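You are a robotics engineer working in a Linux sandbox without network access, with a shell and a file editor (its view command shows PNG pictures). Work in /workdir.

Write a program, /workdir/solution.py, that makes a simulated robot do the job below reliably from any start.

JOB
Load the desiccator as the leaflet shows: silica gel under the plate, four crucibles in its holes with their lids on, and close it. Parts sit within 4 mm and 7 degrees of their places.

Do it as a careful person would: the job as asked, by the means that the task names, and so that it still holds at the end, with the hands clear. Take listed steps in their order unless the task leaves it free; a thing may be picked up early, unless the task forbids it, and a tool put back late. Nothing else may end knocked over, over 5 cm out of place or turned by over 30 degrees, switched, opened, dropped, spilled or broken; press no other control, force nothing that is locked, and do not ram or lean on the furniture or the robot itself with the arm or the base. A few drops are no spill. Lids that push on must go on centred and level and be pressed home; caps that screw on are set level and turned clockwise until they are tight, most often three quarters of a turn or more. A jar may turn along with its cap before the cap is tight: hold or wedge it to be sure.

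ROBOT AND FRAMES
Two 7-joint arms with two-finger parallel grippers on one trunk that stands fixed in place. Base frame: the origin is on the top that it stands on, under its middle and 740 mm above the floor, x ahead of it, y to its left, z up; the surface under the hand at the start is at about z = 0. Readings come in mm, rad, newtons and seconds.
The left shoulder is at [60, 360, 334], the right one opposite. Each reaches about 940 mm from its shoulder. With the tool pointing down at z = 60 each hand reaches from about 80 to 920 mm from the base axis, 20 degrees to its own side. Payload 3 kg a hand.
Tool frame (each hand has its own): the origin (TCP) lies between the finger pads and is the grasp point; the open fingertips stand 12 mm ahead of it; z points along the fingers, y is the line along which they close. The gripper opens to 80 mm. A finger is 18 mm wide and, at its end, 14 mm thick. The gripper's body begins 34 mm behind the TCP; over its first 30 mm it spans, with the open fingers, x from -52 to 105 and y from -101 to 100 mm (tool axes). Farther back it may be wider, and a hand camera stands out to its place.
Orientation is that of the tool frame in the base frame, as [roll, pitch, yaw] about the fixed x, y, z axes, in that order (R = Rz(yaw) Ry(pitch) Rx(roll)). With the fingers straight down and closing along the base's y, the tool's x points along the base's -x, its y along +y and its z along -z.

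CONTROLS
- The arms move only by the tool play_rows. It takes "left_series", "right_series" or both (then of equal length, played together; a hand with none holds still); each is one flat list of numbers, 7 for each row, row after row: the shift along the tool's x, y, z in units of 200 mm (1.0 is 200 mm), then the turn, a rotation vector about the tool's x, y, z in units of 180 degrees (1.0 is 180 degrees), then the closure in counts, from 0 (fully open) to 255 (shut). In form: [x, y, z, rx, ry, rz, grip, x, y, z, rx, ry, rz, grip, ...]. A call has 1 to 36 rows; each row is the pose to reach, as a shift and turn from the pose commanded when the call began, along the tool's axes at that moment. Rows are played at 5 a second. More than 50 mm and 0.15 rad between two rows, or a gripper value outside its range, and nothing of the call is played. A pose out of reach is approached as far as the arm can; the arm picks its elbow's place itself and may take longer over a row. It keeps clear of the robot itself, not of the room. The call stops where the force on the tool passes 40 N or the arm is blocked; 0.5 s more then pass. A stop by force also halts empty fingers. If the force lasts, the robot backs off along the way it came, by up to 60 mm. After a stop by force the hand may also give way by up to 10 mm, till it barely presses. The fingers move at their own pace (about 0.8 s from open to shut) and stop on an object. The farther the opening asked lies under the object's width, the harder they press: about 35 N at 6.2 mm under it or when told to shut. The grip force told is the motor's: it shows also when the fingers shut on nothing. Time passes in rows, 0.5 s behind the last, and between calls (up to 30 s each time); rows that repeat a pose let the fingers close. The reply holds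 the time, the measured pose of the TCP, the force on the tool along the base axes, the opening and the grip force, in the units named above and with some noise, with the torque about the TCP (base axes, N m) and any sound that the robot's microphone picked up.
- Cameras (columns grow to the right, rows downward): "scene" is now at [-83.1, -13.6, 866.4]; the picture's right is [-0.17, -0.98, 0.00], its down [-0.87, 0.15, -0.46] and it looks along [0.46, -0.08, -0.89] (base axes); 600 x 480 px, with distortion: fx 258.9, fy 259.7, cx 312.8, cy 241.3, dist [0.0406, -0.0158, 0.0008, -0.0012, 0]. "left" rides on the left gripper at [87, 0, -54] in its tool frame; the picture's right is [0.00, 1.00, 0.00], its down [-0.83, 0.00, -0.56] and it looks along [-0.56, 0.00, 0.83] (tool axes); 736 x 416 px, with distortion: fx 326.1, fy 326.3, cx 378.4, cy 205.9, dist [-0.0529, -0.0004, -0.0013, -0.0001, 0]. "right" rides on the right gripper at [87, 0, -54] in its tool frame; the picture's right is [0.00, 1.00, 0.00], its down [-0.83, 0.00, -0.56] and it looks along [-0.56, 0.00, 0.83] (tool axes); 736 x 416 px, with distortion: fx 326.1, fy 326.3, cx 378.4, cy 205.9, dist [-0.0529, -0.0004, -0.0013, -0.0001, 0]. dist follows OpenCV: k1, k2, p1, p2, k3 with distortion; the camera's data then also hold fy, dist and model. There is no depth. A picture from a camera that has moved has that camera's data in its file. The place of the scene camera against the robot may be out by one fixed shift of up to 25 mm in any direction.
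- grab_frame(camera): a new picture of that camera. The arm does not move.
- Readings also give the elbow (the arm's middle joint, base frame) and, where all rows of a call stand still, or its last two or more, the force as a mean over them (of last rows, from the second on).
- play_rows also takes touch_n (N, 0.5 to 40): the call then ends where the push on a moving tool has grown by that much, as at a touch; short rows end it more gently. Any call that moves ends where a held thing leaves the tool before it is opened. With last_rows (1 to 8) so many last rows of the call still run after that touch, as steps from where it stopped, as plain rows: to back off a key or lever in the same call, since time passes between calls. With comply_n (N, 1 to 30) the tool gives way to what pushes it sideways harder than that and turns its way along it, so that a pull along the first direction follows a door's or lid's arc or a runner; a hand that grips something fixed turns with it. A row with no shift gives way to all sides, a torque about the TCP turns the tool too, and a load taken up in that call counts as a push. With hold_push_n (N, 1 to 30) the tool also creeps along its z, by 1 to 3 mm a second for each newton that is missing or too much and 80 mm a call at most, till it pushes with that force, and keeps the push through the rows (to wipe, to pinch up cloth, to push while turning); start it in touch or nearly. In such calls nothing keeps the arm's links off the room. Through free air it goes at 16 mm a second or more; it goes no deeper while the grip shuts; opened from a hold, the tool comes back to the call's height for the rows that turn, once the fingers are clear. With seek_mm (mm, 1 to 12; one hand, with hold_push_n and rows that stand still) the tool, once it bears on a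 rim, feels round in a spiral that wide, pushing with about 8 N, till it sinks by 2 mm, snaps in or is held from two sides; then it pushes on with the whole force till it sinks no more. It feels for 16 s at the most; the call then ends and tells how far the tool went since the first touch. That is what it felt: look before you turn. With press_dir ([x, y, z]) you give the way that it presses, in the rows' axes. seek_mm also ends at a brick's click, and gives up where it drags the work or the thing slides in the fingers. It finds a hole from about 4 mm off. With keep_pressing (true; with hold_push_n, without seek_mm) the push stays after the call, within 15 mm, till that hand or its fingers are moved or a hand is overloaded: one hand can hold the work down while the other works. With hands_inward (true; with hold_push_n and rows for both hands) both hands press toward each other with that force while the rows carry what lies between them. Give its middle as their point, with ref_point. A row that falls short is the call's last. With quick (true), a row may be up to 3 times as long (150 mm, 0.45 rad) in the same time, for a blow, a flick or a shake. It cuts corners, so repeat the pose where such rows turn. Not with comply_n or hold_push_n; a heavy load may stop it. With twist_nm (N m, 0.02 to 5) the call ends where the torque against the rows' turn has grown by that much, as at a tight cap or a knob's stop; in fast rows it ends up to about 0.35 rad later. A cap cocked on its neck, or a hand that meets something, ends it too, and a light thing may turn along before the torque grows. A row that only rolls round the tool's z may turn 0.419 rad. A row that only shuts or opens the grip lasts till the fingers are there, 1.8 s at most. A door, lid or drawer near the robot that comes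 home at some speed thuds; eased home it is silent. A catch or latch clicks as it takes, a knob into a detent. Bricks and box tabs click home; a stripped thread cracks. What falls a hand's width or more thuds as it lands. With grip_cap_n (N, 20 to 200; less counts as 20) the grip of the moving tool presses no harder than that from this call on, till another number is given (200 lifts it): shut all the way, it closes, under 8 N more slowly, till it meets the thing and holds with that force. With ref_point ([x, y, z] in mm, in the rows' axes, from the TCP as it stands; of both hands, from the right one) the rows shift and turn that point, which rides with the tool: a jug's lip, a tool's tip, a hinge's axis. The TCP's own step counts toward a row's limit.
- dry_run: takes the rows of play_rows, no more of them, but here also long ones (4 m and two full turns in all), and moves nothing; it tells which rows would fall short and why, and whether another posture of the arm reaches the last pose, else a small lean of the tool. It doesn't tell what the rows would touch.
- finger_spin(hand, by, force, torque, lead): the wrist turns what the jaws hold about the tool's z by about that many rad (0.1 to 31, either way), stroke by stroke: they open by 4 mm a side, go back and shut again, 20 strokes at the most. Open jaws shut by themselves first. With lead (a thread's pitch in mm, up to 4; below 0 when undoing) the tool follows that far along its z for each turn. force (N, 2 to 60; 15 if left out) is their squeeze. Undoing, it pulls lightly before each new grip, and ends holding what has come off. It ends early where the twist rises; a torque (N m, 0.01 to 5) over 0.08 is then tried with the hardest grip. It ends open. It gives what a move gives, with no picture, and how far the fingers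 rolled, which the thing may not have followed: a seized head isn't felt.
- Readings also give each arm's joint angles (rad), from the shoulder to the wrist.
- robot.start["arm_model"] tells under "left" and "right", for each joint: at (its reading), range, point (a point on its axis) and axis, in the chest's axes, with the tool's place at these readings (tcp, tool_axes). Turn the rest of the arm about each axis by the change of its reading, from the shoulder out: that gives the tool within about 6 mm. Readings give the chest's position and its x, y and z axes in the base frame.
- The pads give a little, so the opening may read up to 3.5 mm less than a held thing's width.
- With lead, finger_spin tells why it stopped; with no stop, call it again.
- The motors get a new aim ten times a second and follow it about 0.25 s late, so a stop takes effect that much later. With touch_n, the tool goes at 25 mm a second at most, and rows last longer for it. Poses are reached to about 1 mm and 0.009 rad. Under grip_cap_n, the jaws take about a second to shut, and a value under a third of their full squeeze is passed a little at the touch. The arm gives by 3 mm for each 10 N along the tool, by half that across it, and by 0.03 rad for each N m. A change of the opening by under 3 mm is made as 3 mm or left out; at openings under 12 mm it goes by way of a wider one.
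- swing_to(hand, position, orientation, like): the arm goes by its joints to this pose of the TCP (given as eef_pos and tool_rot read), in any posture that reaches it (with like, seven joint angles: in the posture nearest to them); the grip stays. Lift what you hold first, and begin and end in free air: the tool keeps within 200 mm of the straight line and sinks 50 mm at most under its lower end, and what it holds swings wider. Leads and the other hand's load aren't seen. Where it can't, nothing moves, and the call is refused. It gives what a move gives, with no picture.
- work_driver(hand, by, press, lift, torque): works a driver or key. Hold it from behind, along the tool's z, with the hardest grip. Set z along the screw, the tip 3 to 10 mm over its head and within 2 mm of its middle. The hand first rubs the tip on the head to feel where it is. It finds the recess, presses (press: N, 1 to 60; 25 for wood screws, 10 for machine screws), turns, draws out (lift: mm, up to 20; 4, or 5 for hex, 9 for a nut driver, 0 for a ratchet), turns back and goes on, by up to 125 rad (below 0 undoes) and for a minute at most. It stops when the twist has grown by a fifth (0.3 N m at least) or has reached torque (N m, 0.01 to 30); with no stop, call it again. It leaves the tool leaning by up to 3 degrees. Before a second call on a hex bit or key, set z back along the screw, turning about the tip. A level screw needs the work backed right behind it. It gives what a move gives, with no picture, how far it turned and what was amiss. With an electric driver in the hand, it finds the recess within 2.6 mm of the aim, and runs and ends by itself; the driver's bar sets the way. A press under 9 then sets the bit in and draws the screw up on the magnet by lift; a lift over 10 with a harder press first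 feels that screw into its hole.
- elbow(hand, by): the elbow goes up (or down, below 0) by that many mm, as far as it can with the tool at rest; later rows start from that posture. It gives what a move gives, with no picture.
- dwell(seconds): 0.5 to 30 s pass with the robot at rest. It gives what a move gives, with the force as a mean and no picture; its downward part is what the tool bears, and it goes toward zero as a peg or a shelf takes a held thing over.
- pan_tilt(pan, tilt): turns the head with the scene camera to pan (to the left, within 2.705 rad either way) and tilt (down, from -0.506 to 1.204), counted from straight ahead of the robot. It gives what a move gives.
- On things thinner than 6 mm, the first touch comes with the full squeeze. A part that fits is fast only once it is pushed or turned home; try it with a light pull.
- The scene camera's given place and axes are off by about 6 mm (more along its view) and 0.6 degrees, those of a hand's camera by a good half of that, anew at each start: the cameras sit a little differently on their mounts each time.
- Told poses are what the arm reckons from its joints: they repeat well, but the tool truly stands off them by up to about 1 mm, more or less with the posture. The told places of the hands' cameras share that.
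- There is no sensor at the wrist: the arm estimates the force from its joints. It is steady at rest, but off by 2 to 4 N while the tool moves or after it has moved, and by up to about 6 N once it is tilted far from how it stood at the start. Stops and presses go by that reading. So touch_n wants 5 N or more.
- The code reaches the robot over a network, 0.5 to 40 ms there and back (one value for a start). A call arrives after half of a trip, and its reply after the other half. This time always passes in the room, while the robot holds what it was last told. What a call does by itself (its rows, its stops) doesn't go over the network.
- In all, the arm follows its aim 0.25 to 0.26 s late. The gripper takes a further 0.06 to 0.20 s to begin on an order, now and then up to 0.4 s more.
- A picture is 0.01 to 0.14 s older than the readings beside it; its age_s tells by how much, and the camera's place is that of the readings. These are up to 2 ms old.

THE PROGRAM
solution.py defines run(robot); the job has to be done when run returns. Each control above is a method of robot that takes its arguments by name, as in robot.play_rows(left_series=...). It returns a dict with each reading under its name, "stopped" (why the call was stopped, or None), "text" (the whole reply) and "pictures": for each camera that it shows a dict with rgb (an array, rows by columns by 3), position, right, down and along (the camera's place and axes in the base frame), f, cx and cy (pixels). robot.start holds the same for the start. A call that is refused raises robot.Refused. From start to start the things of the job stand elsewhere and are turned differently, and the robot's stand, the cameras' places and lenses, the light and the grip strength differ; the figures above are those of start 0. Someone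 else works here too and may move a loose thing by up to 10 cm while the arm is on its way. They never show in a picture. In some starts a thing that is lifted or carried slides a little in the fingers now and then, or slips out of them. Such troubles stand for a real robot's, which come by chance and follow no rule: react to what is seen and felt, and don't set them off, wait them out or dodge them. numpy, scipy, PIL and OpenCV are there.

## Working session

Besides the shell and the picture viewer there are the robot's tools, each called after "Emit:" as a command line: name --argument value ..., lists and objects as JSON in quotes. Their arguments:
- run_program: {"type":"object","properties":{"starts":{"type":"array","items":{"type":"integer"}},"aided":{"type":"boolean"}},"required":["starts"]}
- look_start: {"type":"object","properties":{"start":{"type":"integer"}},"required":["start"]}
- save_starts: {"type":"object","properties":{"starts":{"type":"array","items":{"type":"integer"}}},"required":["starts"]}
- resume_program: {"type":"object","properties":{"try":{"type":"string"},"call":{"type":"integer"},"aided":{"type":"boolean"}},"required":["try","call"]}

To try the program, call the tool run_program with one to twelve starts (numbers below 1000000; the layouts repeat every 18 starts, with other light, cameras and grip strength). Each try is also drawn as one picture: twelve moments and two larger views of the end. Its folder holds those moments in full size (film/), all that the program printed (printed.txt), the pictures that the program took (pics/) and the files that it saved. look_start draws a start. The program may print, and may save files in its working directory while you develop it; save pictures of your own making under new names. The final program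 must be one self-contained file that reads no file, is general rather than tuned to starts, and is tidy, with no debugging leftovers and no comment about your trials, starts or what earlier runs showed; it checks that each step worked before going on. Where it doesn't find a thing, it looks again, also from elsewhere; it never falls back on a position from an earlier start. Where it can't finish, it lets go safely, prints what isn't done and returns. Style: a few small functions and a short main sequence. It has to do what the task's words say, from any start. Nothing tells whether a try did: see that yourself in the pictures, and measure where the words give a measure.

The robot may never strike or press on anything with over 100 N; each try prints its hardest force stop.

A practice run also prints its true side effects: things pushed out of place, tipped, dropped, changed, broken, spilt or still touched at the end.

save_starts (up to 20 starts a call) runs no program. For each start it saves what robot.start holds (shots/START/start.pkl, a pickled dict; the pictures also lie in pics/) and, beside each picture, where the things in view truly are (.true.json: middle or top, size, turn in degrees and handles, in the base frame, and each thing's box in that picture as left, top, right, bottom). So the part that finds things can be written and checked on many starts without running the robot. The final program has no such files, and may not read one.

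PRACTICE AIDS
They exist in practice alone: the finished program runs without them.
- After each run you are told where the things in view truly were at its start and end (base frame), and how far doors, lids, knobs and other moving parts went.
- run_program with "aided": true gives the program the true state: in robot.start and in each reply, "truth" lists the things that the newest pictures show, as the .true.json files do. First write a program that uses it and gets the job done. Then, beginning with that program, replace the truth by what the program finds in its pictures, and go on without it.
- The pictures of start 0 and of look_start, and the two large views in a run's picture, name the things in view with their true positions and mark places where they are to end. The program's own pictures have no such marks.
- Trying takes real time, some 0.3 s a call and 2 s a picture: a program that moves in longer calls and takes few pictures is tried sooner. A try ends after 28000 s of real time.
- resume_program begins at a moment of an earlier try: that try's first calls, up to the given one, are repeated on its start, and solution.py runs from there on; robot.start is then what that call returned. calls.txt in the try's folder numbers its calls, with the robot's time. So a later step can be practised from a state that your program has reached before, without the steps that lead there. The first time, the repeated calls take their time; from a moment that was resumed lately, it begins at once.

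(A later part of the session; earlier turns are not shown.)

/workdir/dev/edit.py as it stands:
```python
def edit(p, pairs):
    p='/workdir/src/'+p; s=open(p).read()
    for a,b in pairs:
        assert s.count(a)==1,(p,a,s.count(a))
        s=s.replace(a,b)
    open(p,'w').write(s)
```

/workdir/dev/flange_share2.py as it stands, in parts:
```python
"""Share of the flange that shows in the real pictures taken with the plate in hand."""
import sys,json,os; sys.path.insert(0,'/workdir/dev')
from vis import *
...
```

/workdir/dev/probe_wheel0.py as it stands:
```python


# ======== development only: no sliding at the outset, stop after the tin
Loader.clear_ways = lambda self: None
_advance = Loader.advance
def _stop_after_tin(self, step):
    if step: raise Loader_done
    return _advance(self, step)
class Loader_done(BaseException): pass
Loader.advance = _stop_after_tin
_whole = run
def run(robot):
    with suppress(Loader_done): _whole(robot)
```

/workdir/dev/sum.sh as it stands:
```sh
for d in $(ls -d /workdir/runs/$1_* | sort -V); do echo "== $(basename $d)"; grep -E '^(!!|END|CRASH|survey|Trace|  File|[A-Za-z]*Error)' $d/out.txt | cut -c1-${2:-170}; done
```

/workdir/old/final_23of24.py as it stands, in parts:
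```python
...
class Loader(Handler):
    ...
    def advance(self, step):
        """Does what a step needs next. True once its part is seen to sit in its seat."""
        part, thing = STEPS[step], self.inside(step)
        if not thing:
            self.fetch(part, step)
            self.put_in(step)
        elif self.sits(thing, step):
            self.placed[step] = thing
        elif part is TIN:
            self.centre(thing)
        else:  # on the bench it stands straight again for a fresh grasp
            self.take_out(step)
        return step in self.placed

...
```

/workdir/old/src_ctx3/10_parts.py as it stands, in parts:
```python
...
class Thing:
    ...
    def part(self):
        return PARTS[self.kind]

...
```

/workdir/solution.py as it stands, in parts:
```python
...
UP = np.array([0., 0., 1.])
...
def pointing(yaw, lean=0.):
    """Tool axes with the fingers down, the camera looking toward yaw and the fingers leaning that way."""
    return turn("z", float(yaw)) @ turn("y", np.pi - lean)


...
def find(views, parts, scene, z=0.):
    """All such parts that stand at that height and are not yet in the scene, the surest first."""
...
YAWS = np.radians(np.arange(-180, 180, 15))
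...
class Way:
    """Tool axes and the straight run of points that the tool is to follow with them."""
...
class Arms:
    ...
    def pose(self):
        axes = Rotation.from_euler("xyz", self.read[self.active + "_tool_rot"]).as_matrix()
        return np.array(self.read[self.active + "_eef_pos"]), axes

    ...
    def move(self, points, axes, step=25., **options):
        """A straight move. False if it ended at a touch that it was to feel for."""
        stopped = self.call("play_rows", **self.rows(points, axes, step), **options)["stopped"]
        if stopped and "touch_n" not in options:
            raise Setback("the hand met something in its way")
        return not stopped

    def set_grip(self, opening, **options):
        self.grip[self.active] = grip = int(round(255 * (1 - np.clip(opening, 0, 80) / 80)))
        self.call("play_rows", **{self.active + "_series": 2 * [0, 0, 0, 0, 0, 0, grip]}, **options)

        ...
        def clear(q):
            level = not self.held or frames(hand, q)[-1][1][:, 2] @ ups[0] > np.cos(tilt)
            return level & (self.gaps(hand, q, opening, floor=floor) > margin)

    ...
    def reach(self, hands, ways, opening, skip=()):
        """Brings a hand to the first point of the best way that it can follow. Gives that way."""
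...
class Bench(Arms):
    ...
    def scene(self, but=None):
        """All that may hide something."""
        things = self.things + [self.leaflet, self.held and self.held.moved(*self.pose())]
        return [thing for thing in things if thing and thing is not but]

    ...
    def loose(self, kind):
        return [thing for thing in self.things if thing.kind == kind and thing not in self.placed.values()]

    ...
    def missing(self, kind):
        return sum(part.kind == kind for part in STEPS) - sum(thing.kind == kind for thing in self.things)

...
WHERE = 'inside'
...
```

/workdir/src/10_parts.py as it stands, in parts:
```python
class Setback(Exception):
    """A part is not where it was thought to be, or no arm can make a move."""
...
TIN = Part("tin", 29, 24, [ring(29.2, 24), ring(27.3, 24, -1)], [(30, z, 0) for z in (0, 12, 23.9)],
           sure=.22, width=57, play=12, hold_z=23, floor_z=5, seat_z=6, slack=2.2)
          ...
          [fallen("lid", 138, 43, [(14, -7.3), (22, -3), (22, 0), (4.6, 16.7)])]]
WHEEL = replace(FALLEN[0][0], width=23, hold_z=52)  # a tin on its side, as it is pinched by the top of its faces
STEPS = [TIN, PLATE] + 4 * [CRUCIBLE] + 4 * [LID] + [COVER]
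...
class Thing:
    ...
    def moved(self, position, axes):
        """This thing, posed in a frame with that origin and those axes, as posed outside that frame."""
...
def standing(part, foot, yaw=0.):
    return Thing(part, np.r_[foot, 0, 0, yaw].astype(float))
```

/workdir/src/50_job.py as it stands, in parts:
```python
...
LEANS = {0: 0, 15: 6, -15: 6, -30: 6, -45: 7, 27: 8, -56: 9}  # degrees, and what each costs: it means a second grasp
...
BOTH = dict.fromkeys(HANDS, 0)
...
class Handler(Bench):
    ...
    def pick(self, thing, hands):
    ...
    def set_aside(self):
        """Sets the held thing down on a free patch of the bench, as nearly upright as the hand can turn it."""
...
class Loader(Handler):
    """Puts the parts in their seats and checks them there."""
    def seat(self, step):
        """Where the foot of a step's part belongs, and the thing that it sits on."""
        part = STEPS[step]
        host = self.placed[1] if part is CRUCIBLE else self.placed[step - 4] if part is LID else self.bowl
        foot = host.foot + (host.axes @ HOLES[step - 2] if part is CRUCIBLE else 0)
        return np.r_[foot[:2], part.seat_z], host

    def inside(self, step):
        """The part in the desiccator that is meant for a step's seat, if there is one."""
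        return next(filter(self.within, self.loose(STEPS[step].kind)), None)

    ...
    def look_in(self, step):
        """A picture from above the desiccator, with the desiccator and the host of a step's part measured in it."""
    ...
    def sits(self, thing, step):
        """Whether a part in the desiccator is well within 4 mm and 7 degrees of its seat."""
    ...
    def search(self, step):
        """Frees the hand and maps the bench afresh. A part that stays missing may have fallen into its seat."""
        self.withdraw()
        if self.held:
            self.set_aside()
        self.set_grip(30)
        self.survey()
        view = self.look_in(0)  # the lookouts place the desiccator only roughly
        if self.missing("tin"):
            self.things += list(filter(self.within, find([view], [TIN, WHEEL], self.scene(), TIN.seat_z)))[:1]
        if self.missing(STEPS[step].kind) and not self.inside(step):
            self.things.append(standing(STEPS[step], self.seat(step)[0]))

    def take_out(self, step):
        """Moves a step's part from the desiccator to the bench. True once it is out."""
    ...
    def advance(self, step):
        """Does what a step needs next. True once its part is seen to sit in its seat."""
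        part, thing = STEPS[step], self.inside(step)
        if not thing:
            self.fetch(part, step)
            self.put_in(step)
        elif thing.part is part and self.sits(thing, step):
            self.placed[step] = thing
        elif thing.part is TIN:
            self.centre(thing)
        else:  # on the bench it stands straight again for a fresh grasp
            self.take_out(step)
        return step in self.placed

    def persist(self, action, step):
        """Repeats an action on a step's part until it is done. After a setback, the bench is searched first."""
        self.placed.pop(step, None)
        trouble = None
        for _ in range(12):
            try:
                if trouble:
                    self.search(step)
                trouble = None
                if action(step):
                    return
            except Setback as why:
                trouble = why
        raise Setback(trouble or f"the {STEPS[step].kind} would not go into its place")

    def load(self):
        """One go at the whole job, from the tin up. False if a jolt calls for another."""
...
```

Emit:
run_program --starts '[5004,5005,5006,5007,5008,5009,5010,5011]' --aided true

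```text
start 5004: the program ran to its end; ended at 2206 s after 1185 calls; force stops 0; side effects: none; picture: runs/055_start5004/film.png
truly, at the start (base frame, mm): glass desiccator middle [354.0, -130.0, 46.0], turned 90.0 degrees; silica gel tin middle [500.0, -183.0, 12.0], turned -169.0 degrees; porcelain plate middle [409.0, 69.0, 24.0], turned 16.0 degrees; crucible middle [465.0, 332.0, 19.0], turned -85.0 degrees; crucible lid middle [98.0, -243.0, 12.0], turned -106.0 degrees; crucible middle [182.0, -22.0, 19.0], turned 146.0 degrees; crucible lid middle [181.0, -153.0, 12.0], turned 132.0 degrees; crucible middle [696.0, 93.0, 19.0], turned -38.0 degrees; crucible lid middle [417.0, -547.0, 12.0], turned 61.0 degrees; crucible middle [390.0, 217.0, 19.0], turned 111.0 degrees; desiccator lid middle [401.0, -343.0, 38.0], turned 82.0 degrees; leaflet middle [694.0, -199.0, 133.0], turned -93.0 degrees
truly, at the end (base frame, mm): glass desiccator middle [354.0, -130.0, 46.0], turned 90.0 degrees; silica gel tin middle [362.0, -122.0, 18.0], turned -169.0 degrees; porcelain plate middle [409.0, 69.0, 24.0], turned 16.0 degrees; crucible middle [465.0, 332.0, 19.0], turned -85.0 degrees; crucible lid middle [98.0, -243.0, 12.0], turned -106.0 degrees; crucible middle [182.0, -22.0, 19.0], turned 146.0 degrees; crucible lid middle [181.0, -153.0, 12.0], turned 132.0 degrees; crucible middle [696.0, 93.0, 19.0], turned -38.0 degrees; crucible lid middle [417.0, -547.0, 12.0], turned 61.0 degrees; crucible middle [390.0, 217.0, 19.0], turned 111.0 degrees; crucible lid middle [204.0, -535.0, 12.0], turned -67.0 degrees; desiccator lid middle [401.0, -343.0, 38.0], turned 82.0 degrees
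Stopped: the tin does not show in the desiccator. Not in place: tin, plate, crucible, crucible, crucible, crucible, lid, lid, lid, lid, cover.

start 5005: the program ran to its end; ended at 237 s after 169 calls; force stops 0; side effects: none; picture: runs/055_start5005/film.png
truly, at the start (base frame, mm): glass desiccator middle [367.0, -39.0, 46.0], turned 97.0 degrees; silica gel tin middle [150.0, 70.0, 12.0], turned 70.0 degrees; porcelain plate middle [463.0, 191.0, 24.0], turned 123.0 degrees; crucible middle [188.0, 157.0, 19.0], turned 2.0 degrees; crucible lid middle [177.0, -99.0, 12.0], turned -138.0 degrees; crucible middle [272.0, 311.0, 19.0], turned -144.0 degrees; crucible lid middle [304.0, -482.0, 12.0], turned -14.0 degrees; crucible middle [481.0, 349.0, 19.0], turned 78.0 degrees; crucible lid middle [198.0, -270.0, 12.0], turned 66.0 degrees; crucible middle [459.0, 417.0, 19.0], turned -11.0 degrees; crucible lid middle [322.0, -263.0, 12.0], turned -85.0 degrees; desiccator lid middle [455.0, -265.0, 38.0], turned 90.0 degrees; leaflet middle [694.0, -118.0, 133.0], turned -86.0 degrees; bottle cap middle [925.0, -492.0, 197.0], turned -102.0 degrees
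truly, at the end (base frame, mm): glass desiccator middle [367.0, -39.0, 46.0], turned 97.0 degrees; silica gel tin middle [367.0, -39.0, 18.0], turned 175.0 degrees; porcelain plate middle [463.0, 191.0, 24.0], turned 123.0 degrees; crucible middle [280.0, 121.0, 19.0], turned 167.0 degrees; crucible lid middle [177.0, -99.0, 12.0], turned -138.0 degrees; crucible middle [272.0, 311.0, 19.0], turned -144.0 degrees; crucible lid middle [304.0, -482.0, 12.0], turned -14.0 degrees; crucible middle [481.0, 349.0, 19.0], turned 78.0 degrees; crucible lid middle [198.0, -270.0, 12.0], turned 66.0 degrees; crucible middle [459.0, 417.0, 19.0], turned -11.0 degrees; crucible lid middle [322.0, -263.0, 12.0], turned -85.0 degrees; desiccator lid middle [455.0, -265.0, 38.0], turned 90.0 degrees; leaflet middle [694.0, -118.0, 133.0], turned -86.0 degrees

start 5006: the program ran to its end; ended at 2279 s after 1229 calls; force stops 0; side effects: none; picture: runs/055_start5006/film.png
truly, at the start (base frame, mm): glass desiccator middle [496.0, -159.0, 46.0], turned -68.0 degrees; silica gel tin middle [484.0, 73.0, 12.0], turned -78.0 degrees; porcelain plate middle [258.0, 101.0, 24.0], turned -169.0 degrees; crucible middle [213.0, -77.0, 19.0], turned 138.0 degrees; crucible lid middle [674.0, -96.0, 12.0], turned 159.0 degrees; crucible middle [123.0, 130.0, 19.0], turned 94.0 degrees; crucible lid middle [803.0, 171.0, 12.0], turned -53.0 degrees; crucible middle [126.0, -206.0, 19.0], turned 123.0 degrees; crucible lid middle [777.0, -197.0, 12.0], turned -26.0 degrees; crucible middle [96.0, -107.0, 19.0], turned -120.0 degrees; crucible lid middle [811.0, -44.0, 12.0], turned 173.0 degrees; desiccator lid middle [653.0, 81.0, 38.0], turned 180.0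 degrees; leaflet middle [412.0, 353.0, 133.0], turned -3.0 degrees
truly, at the end (base frame, mm): glass desiccator middle [496.0, -159.0, 46.0], turned -68.0 degrees; silica gel tin middle [482.0, -169.0, 18.0], turned -40.0 degrees; porcelain plate middle [258.0, 101.0, 24.0], turned -169.0 degrees; crucible middle [213.0, -77.0, 19.0], turned 138.0 degrees; crucible lid middle [674.0, -96.0, 12.0], turned 159.0 degrees; crucible middle [123.0, 130.0, 19.0], turned 94.0 degrees; crucible lid middle [803.0, 171.0, 12.0], turned -53.0 degrees; crucible middle [126.0, -206.0, 19.0], turned 123.0 degrees; crucible lid middle [777.0, -197.0, 12.0], turned -26.0 degrees; crucible middle [96.0, -107.0, 19.0], turned -120.0 degrees; crucible lid middle [811.0, -44.0, 12.0], turned 173.0 degrees; desiccator lid middle [653.0, 81.0, 38.0], turned 180.0 degrees
Stopped: the tin does not show in the desiccator. Not in place: tin, plate, crucible, crucible, crucible, crucible, lid, lid, lid, lid, cover.

start 5007: the program ran to its end; ended at 211 s after 154 calls; force stops 0; side effects: none; picture: runs/055_start5007/film.png
truly, at the start (base frame, mm): glass desiccator middle [309.0, -156.0, 46.0], turned 91.0 degrees; silica gel tin middle [219.0, 127.0, 12.0], turned -174.0 degrees; porcelain plate middle [355.0, 56.0, 24.0], turned -167.0 degrees; crucible middle [296.0, 198.0, 19.0], turned -84.0 degrees; crucible lid middle [340.0, -557.0, 12.0], turned 119.0 degrees; crucible middle [465.0, 272.0, 19.0], turned -160.0 degrees; crucible lid middle [216.0, -335.0, 12.0], turned 54.0 degrees; crucible middle [336.0, 281.0, 19.0], turned -144.0 degrees; crucible lid middle [88.0, -196.0, 12.0], turned -59.0 degrees; crucible middle [78.0, 60.0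, 19.0], turned 132.0 degrees; desiccator lid middle [405.0, -365.0, 38.0], turned 90.0 degrees; leaflet middle [628.0, -182.0, 133.0], turned -93.0 degrees
truly, at the end (base frame, mm): glass desiccator middle [309.0, -156.0, 46.0], turned 91.0 degrees; silica gel tin middle [309.0, -157.0, 18.0], turned -116.0 degrees; porcelain plate middle [355.0, 56.0, 24.0], turned -167.0 degrees; crucible middle [296.0, 198.0, 19.0], turned -84.0 degrees; crucible lid middle [340.0, -557.0, 12.0], turned 119.0 degrees; crucible middle [479.0, 160.0, 19.0], turned -176.0 degrees; crucible lid middle [216.0, -335.0, 12.0], turned 54.0 degrees; crucible middle [336.0, 281.0, 19.0], turned -144.0 degrees; crucible lid middle [88.0, -196.0, 12.0], turned -59.0 degrees; crucible middle [78.0, 60.0, 19.0], turned 132.0 degrees; crucible lid middle [176.0, -444.0, 12.0], turned 47.0 degrees; desiccator lid middle [405.0, -365.0, 38.0], turned 90.0 degrees; leaflet middle [628.0, -182.0, 133.0], turned -93.0 degrees

start 5008: the program ran to its end; ended at 2246 s after 1190 calls; force stops 0; side effects: none; picture: runs/055_start5008/film.png
truly, at the start (base frame, mm): glass desiccator middle [350.0, -130.0, 46.0], turned 90.0 degrees; silica gel tin middle [510.0, -137.0, 12.0], turned -31.0 degrees; porcelain plate middle [460.0, 85.0, 24.0], turned 110.0 degrees; crucible middle [361.0, 233.0, 19.0], turned -39.0 degrees; crucible lid middle [173.0, -216.0, 12.0], turned -91.0 degrees; crucible middle [185.0, 29.0, 19.0], turned 40.0 degrees; crucible lid middle [232.0, -337.0, 12.0], turned -156.0 degrees; crucible middle [194.0, -81.0, 19.0], turned 78.0 degrees; crucible middle [636.0, 210.0, 19.0], turned -154.0 degrees; crucible lid middle [389.0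, -551.0, 12.0], turned 137.0 degrees; desiccator lid middle [421.0, -378.0, 38.0], turned 100.0 degrees; leaflet middle [692.0, -165.0, 133.0], turned -83.0 degrees
truly, at the end (base frame, mm): glass desiccator middle [350.0, -130.0, 46.0], turned 90.0 degrees; silica gel tin middle [346.0, -142.0, 18.0], turned 43.0 degrees; porcelain plate middle [460.0, 85.0, 24.0], turned 110.0 degrees; crucible middle [361.0, 233.0, 19.0], turned -39.0 degrees; crucible lid middle [173.0, -216.0, 12.0], turned -91.0 degrees; crucible middle [185.0, 29.0, 19.0], turned 40.0 degrees; crucible lid middle [232.0, -337.0, 12.0], turned -156.0 degrees; crucible middle [194.0, -81.0, 19.0], turned 78.0 degrees; crucible middle [636.0, 210.0, 19.0], turned -154.0 degrees; crucible lid middle [389.0, -551.0, 12.0], turned 137.0 degrees; desiccator lid middle [421.0, -378.0, 38.0], turned 100.0 degrees
Stopped: the tin does not show in the desiccator. Not in place: tin, plate, crucible, crucible, crucible, crucible, lid, lid, lid, lid, cover.

start 5009: the program ran to its end; ended at 2208 s after 1179 calls; force stops 0; side effects: none; picture: runs/055_start5009/film.png
truly, at the start (base frame, mm): glass desiccator middle [349.0, -54.0, 46.0], turned 83.0 degrees; silica gel tin middle [177.0, 140.0, 12.0], turned 71.0 degrees; porcelain plate middle [407.0, 196.0, 24.0], turned 85.0 degrees; crucible middle [206.0, 232.0, 19.0], turned -29.0 degrees; crucible lid middle [521.0, 47.0, 12.0], turned -5.0 degrees; crucible middle [283.0, 132.0, 19.0], turned -6.0 degrees; crucible lid middle [136.0, 6.0, 12.0], turned -77.0 degrees; crucible middle [628.0, 264.0, 19.0], turned 28.0 degrees; crucible lid middle [419.0, -397.0, 12.0], turned -175.0 degrees; crucible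 middle [219.0, 306.0, 19.0], turned -19.0 degrees; crucible lid middle [126.0, -190.0, 12.0], turned -108.0 degrees; desiccator lid middle [455.0, -265.0, 38.0], turned 90.0 degrees; leaflet middle [690.0, -95.0, 133.0], turned -91.0 degrees
truly, at the end (base frame, mm): glass desiccator middle [349.0, -54.0, 46.0], turned 83.0 degrees; silica gel tin middle [331.0, -54.0, 18.0], turned 145.0 degrees; porcelain plate middle [407.0, 196.0, 24.0], turned 85.0 degrees; crucible middle [206.0, 232.0, 19.0], turned -29.0 degrees; crucible lid middle [521.0, 47.0, 12.0], turned -5.0 degrees; crucible middle [283.0, 132.0, 19.0], turned -6.0 degrees; crucible lid middle [136.0, 6.0, 12.0], turned -77.0 degrees; crucible middle [628.0, 264.0, 19.0], turned 28.0 degrees; crucible lid middle [419.0, -397.0, 12.0], turned -175.0 degrees; crucible middle [219.0, 306.0, 19.0], turned -19.0 degrees; crucible lid middle [126.0, -190.0, 12.0], turned -108.0 degrees; desiccator lid middle [455.0, -265.0, 38.0], turned 90.0 degrees
Stopped: the tin does not show in the desiccator. Not in place: tin, plate, crucible, crucible, crucible, crucible, lid, lid, lid, lid, cover.

start 5010: the program ran to its end; ended at 157 s after 118 calls; force stops 0; side effects: none; picture: runs/055_start5010/film.png
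truly, at the start (base frame, mm): glass desiccator middle [350.0, -130.0, 46.0], turned 90.0 degrees; silica gel tin middle [514.0, -108.0, 12.0], turned -30.0 degrees; porcelain plate middle [432.0, 133.0, 24.0], turned 81.0 degrees; crucible middle [215.0, -81.0, 19.0], turned 39.0 degrees; crucible middle [649.0, 167.0, 19.0], turned -171.0 degrees; crucible middle [377.0, 327.0, 19.0], turned 155.0 degrees; crucible lid middle [293.0, -290.0, 12.0], turned 158.0 degrees; crucible middle [209.0, 157.0, 19.0], turned -88.0 degrees; crucible lid middle [217.0, -275.0, 12.0], turned -142.0 degrees; desiccator lid middle [436.0, -451.0, 38.0], turned -178.0 degrees; leaflet middle [683.0, -142.0, 133.0], turned -91.0 degrees
truly, at the end (base frame, mm): glass desiccator middle [350.0, -130.0, 46.0], turned 90.0 degrees; silica gel tin middle [350.0, -129.0, 18.0], turned 61.0 degrees; porcelain plate middle [432.0, 133.0, 24.0], turned 81.0 degrees; crucible middle [215.0, -81.0, 19.0], turned 39.0 degrees; crucible lid middle [205.0, -430.0, 12.0], turned 35.0 degrees; crucible middle [649.0, 167.0, 19.0], turned -171.0 degrees; crucible lid middle [247.0, -524.0, 12.0], turned -32.0 degrees; crucible middle [377.0, 327.0, 19.0], turned 155.0 degrees; crucible lid middle [293.0, -290.0, 12.0], turned 158.0 degrees; crucible middle [209.0, 157.0, 19.0], turned -88.0 degrees; crucible lid middle [217.0, -275.0, 12.0], turned -142.0 degrees; desiccator lid middle [436.0, -451.0, 38.0], turned -178.0 degrees; leaflet middle [683.0, -142.0, 133.0], turned -91.0 degrees

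start 5011: the program ran to its end; ended at 2198 s after 1179 calls; force stops 0; side effects: none; picture: runs/055_start5011/film.png
truly, at the start (base frame, mm): glass desiccator middle [414.0, -58.0, 46.0], turned 178.0 degrees; silica gel tin middle [525.0, 215.0, 12.0], turned 62.0 degrees; porcelain plate middle [327.0, 187.0, 24.0], turned 89.0 degrees; crucible middle [166.0, 167.0, 19.0], turned 84.0 degrees; crucible lid middle [205.0, 5.0, 12.0], turned -134.0 degrees; crucible middle [331.0, 441.0, 19.0], turned -135.0 degrees; crucible lid middle [488.0, -424.0, 12.0], turned -83.0 degrees; crucible middle [186.0, 234.0, 19.0], turned -136.0 degrees; crucible lid middle [211.0, -213.0, 12.0], turned -157.0 degrees; crucible middle [435.0, 384.0, 19.0], turned -79.0 degrees; crucible lid middle [276.0, -331.0, 12.0], turned -149.0 degrees; desiccator lid middle [426.0, -263.0, 38.0], turned 90.0 degrees; leaflet middle [704.0, -33.0, 133.0], turned -96.0 degrees
truly, at the end (base frame, mm): glass desiccator middle [414.0, -58.0, 46.0], turned 178.0 degrees; silica gel tin middle [426.0, -63.0, 18.0], turned 2.0 degrees; porcelain plate middle [327.0, 187.0, 24.0], turned 89.0 degrees; crucible middle [166.0, 167.0, 19.0], turned 84.0 degrees; crucible lid middle [205.0, 5.0, 12.0], turned -134.0 degrees; crucible middle [331.0, 441.0, 19.0], turned -135.0 degrees; crucible lid middle [488.0, -424.0, 12.0], turned -83.0 degrees; crucible middle [186.0, 234.0, 19.0], turned -136.0 degrees; crucible lid middle [211.0, -213.0, 12.0], turned -157.0 degrees; crucible middle [435.0, 384.0, 19.0], turned -79.0 degrees; crucible lid middle [276.0, -331.0, 12.0], turned -149.0 degrees; desiccator lid middle [426.0, -263.0, 38.0], turned 90.0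 degrees
Stopped: the tin does not show in the desiccator. Not in place: tin, plate, crucible, crucible, crucible, crucible, lid, lid, lid, lid, cover.
```

```bash
cd /workdir && python - <<'EOF'
import pickle,glob,cv2,numpy as np,os
ims=[]
for d in sorted(glob.glob('runs/055_*')):
    L=pickle.load(open(d+'/log.pkl','rb'))
    t=[t for l in L for t in l['truth'] if t['name']=='silica gel tin'][-1]
    print(d,t['centre'],t['tilt'])
    fs=sorted([f for f in glob.glob(d+'/pics/*.png') if not os.path.basename(f).startswith('000')],key=lambda f:int(os.path.basename(f).split('_')[0]))
    i=[i for i,l in enumerate(L) if 'look_in' in l['tag']][0]
    if i<len(fs):
        im=cv2.imread(fs[i])[0:300,200:560]; cv2.putText(im,d[-4:],(4,14),0,.5,(0,255,255),1); ims.append(im)
ims+= [0*ims[0]]*(-len(ims)%4)
cv2.imwrite('/tmp/a.png',np.vstack([np.hstack(ims[i:i+4]) for i in range(0,len(ims),4)]))
EOF
bash dev/sum.sh 055 150 | grep -v "^survey" | head -60
```

```text
runs/055_start5004 [362.0, -122.0, 18.0] 180
runs/055_start5005 [367.0, -39.0, 18.0] 0
runs/055_start5006 [482.0, -169.0, 18.0] 180
runs/055_start5007 [309.0, -157.0, 18.0] 0
runs/055_start5008 [346.0, -142.0, 18.0] 180
runs/055_start5009 [331.0, -54.0, 18.0] 180
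runs/055_start5010 [350.0, -129.0, 18.0] 0
runs/055_start5011 [426.0, -63.0, 18.0] 180
== 055_start5004
!! Setback injected fetch [ 373.4 -137.5  230.6] t117 pic 16 call 85
!! Setback the tin does not show in the desiccator sits:tin [ 353.6 -129.3  234.3] t302 pic 39 call 183
!! Setback the tin does not show in the desiccator sits:tin [ 353.1 -129.8  233.9] t491 pic 62 call 283
!! Setback the tin does not show in the desiccator sits:tin [ 353.9 -129.2  234.3] t682 pic 85 call 383
!! Setback the tin does not show in the desiccator sits:tin [ 352.  -130.1  235.1] t871 pic 108 call 483
!! Setback the tin does not show in the desiccator sits:tin [ 353.7 -129.9  234.5] t1063 pic 131 call 583
!! Setback the tin does not show in the desiccator sits:tin [ 353.  -129.8  234.8] t1254 pic 154 call 683
!! Setback the tin does not show in the desiccator sits:tin [ 352.5 -130.7  234.1] t1444 pic 177 call 783
!! Setback the tin does not show in the desiccator sits:tin [ 353.6 -130.5  233.1] t1634 pic 200 call 883
!! Setback the tin does not show in the desiccator sits:tin [ 353.6 -128.8  234.7] t1824 pic 223 call 983
!! Setback the tin does not show in the desiccator sits:tin [ 353.4 -129.6  235.1] t2014 pic 246 call 1083
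!! Setback the tin does not show in the desiccator sits:tin [ 352.3 -130.1  232.6] t2202 pic 269 call 1183
END placed 0 t2206 real 4037 cpu 1426 {'play_rows': 32, 'swing_to': 1213, 'dry_run': 24, 'pic': 195} pics 270
== 055_start5005
!! Setback no arm gets there fetch/pick:tin/reach [200.9  39.7 195. ] t97 pic 14 call 69
!! no sits 0 tin [-9.2 -0.4  0. ] tilt 0 true [-9.  0.] 0 pic 26
!! centred [-0.4 -0.5  6. ]
END placed 1 t237 real 243 cpu 27 {'play_rows': 55, 'swing_to': 107, 'dry_run': 4, 'pic': 25} pics 33
== 055_start5006
!! Setback injected fetch [ 502.6 -168.7  231.2] t91 pic 13 call 66
!! Setback the tin does not show in the desiccator sits:tin [ 496.8 -160.   234.4] t289 pic 36 call 172
!! Setback the tin does not show in the desiccator sits:tin [ 496.5 -158.6  234.3] t485 pic 59 call 277
!! Setback the tin does not show in the desiccator sits:tin [ 496.2 -160.   233.8] t683 pic 82 call 382
!! Setback the tin does not show in the desiccator sits:tin [ 497.  -159.2  234.2] t881 pic 105 call 488
!! Setback the tin does not show in the desiccator sits:tin [ 497.4 -158.   235.1] t1082 pic 128 call 593
!! Setback the tin does not show in the desiccator sits:tin [ 496.8 -160.3  233.3] t1282 pic 151 call 698
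!! Setback the tin does not show in the desiccator sits:tin [ 497.3 -158.3  234.6] t1479 pic 174 call 803
!! Setback the tin does not show in the desiccator sits:tin [ 496.5 -158.4  234. ] t1677 pic 197 call 908
!! Setback the tin does not show in the desiccator sits:tin [ 497.6 -158.9  234.6] t1878 pic 220 call 1015
!! Setback the tin does not show in the desiccator sits:tin [ 496.8 -157.5  234.1] t2076 pic 243 call 1120
!! Setback the tin does not show in the desiccator sits:tin [ 498.1 -159.2  233.5] t2274 pic 266 call 1227
END placed 0 t2279 real 3896 cpu 1287 {'play_rows': 19, 'swing_to': 1278, 'dry_run': 21, 'pic': 186} pics 267
== 055_start5007
!! Refused it found no way there; nothing moved fetch/pick:tin/reach/call [294.5 206.3 224.5] t79 pic 11 call 54
!! Refused it found no way there; nothing moved fetch/pick:tin/reach/call [294.5 206.3 224.5] t79 pic 11 call 55
!! Refused it found no way there; nothing moved fetch/pick:tin/reach/call [293.6 170.9 207.8] t80 pic 11 call 57
!! Refused it found no way there; nothing moved fetch/pick:tin/reach/call [284.6 151.9 192.4] t81 pic 11 call 59
!! Setback no arm gets there fetch/pick:tin/reach [284.6 151.9 192.4] t81 pic 11 call 59
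!! no sits 0 tin [-2.2  0.6  0. ] tilt 0 true [-3.  1.] 0 pic 23
!! centred [ 0.5 -0.4  6. ]
END placed 1 t211 real 209 cpu 25 {'play_rows': 42, 'swing_to': 104, 'dry_run': 4, 'pic': 23} pics 30
== 055_start5008
!! Setback injected fetch [ 355.8 -132.5  230.7] t125 pic 16 call 88
!! Setback the tin does not show in the desiccator sits:tin [ 350.8 -131.2  234.4] t317 pic 39 call 188
!! Setback the tin does not show in the desiccator sits:tin [ 350.4 -133.3  234.3] t511 pic 62 call 288
!! Setback the tin does not show in the desiccator sits:tin [ 350.8 -131.4  234.8] t704 pic 85 call 388
!! Setback the tin does not show in the desiccator sits:tin [ 351.  -130.8  234.7] t896 pic 108 call 488
!! Setback the tin does not show in the desiccator sits:tin [ 351.8 -131.8  234.7] t1090 pic 131 call 588
!! Setback the tin does not show in the desiccator sits:tin [ 352.1 -130.4  234.9] t1284 pic 154 call 688
!! Setback the tin does not show in the desiccator sits:tin [ 350.8 -130.7  234.4] t1476 pic 177 call 788
!! Setback the tin does not show in the desiccator sits:tin [ 351.3 -130.5  235. ] t1666 pic 200 call 888
!! Setback the tin does not show in the desiccator sits:tin [ 351.6 -131.4  235.1] t1859 pic 223 call 988
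!! Setback the tin does not show in the desiccator sits:tin [ 351.4 -131.4  234.5] t2050 pic 246 call 1088
!! Setback the tin does not show in the desiccator sits:tin [ 351.1 -131.   234.5] t2242 pic 269 call 1188
END placed 0 t2246 real 3989 cpu 1370 {'play_rows': 32, 'swing_to': 1243, 'dry_run': 29, 'pic': 195} pics 270
== 055_start5009
!! Refused it found no way there; nothing moved fetch/reach/call [286.1 256.1 269.2] t113 pic 13 call 69
!! Setback injected fetch [357.  -64.9 231. ] t126 pic 13 call 77
!! Setback the tin does not show in the desiccator sits:tin [349.4 -53.  234.2] t312 pic 36 call 177
```

View /tmp/a.png

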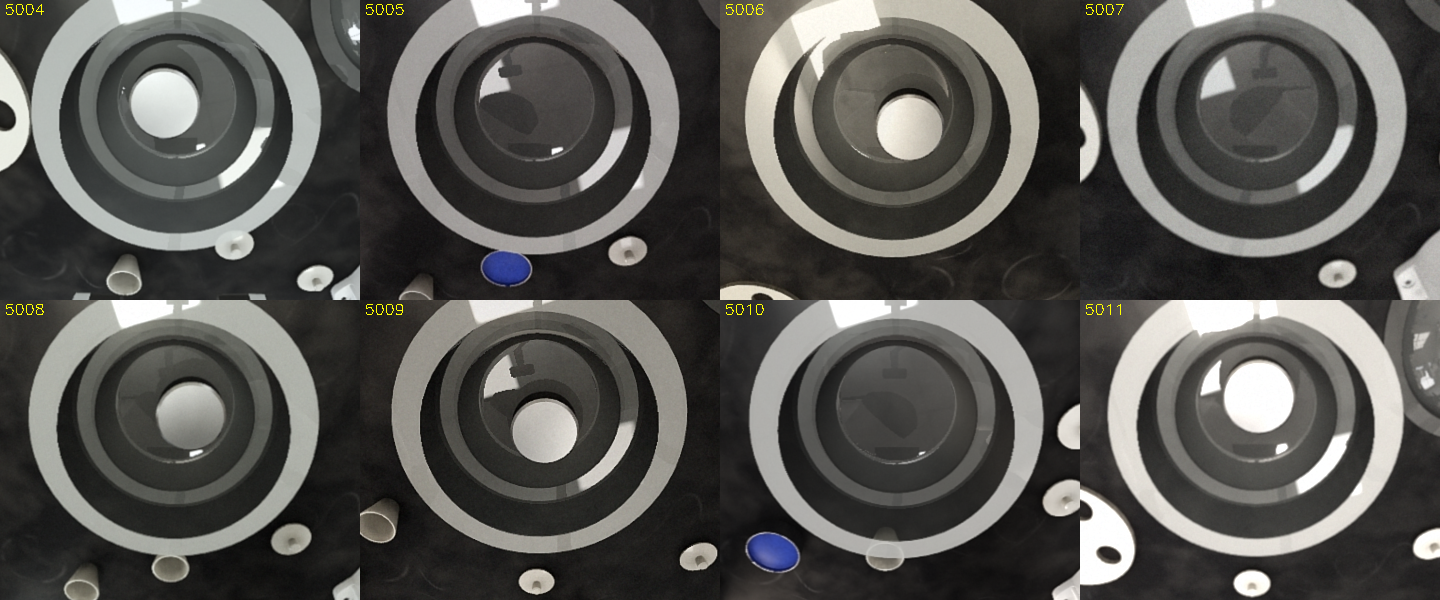

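```bash
cd /workdir && python - <<'EOF'
import sys; sys.path.insert(0,'/workdir/dev')
from edit import edit
edit('10_parts.py',[("width=23, hold_z=52)  # a tin on its side, as it is pinched by the top of its faces","width=23, hold_z=48)  # a tin on its side, as it is pinched by its faces")])
edit('50_job.py',[
("""        elif thing.part is part and self.sits(thing, step):
            self.placed[step] = thing
        elif thing.part is TIN:
""","""        elif self.sits(thing, step):
            self.placed[step] = thing
        elif part is TIN:
"""),
("""        view = self.look_in(0)  # the lookouts place the desiccator only roughly
        if self.missing("tin"):
            self.things += list(filter(self.within, find([view], [TIN, WHEEL], self.scene(), TIN.seat_z)))[:1]
        if self.missing(STEPS[step].kind) and not self.inside(step):
            self.things.append(standing(STEPS[step], self.seat(step)[0]))
""","""        if self.missing(STEPS[step].kind) and not self.inside(step):
            self.things.append(standing(STEPS[step], self.seat(step)[0]))
        self.look_in(0)  # the lookouts place the desiccator only roughly
""")])
EOF
cat src/*.py | diff - old/final_23of24.py
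cat > dev/probe_wheel.py <<'EOF'


# ======== development only: the tin is first stood on its rim and rolled toward something
_fetch = Loader.fetch
def _tip_first(A, part, step):
    if hasattr(A, 'tipped'): return _fetch(A, part, step)
    A.tipped = True
    random = np.random.default_rng(int(abs(A.robot.start['left_eef_pos'][0]) * 10))
    A.pick(A.loose('tin')[0], BOTH); A.set_aside()
    keep = dict(LEANS); LEANS.clear(); LEANS[-56] = 0
    try: A.pick(A.loose('tin')[0], BOTH)
    finally: LEANS.clear(); LEANS.update(keep)
    kinds = WHERE[random.integers(len(WHERE))]
    ways = []
    for yaw in YAWS:
        axes = pointing(yaw, np.radians(33))
        middle = A.held.moved(0, axes); middle = middle.foot + 12 * middle.axes[:, 2]
        for host in [t for t in A.things if t.kind == kinds]:
            for side in (1, -1):
                spot = host.foot + side * (host.part.radius + (112 if kinds == 'bowl' else 60)) * axes[:, 1]
                ways.append(Way(axes, spot - middle + np.outer([150, 100, 30.5], UP), random.uniform(0, 4), -side * axes[:, 1]))
    way = A.reach({A.active: 0}, ways, 70)
    A.move(way.points[1:], way.axes)
    A.held = None; A.set_grip(72)
    # the trailing finger rolls it on as the hand rises
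    here = A.pose()[0]
    A.move([here + 12 * way.note + 8 * UP, here + 18 * way.note + 45 * UP], way.axes, step=PUSH)
    A.move(A.pose()[0] + 100 * UP, way.axes)
    raise Setback('injected')
Loader.fetch = _tip_first
_persist = Loader.persist
EOF
(cat src/*.py dev/probe_wheel0.py dev/probe_wheel.py; echo "WHERE = ['bowl','bowl','plate','cover','crucible']; PUSH = 14"; cat dev/trace.py) | sed 's/for _ in range(12):$/for _ in range(5):/' > solution.py && python -c "import solution" && grep -n "range(5):" solution.py
```

```text
108d107
< WHEEL = replace(FALLEN[0][0], width=23, hold_z=48)  # a tin on its side, as it is pinched by its faces
827,829c826
<     if thing.part is WHEEL:
<         choices = [(thing.pose[5] + side * np.pi / 2, lean, cost) for lean, cost in LEANS.items() for side in (1, -1)]
<     elif yaws is not None:
---
>     if yaws is not None:
968,970d964
<         if thing.part is FALLEN[0][0]:  # a tin that has rolled up to something still has its faces free
<             thing.part = WHEEL
<             return
1119:        for _ in range(5):
1170:        for _ in range(5):
```

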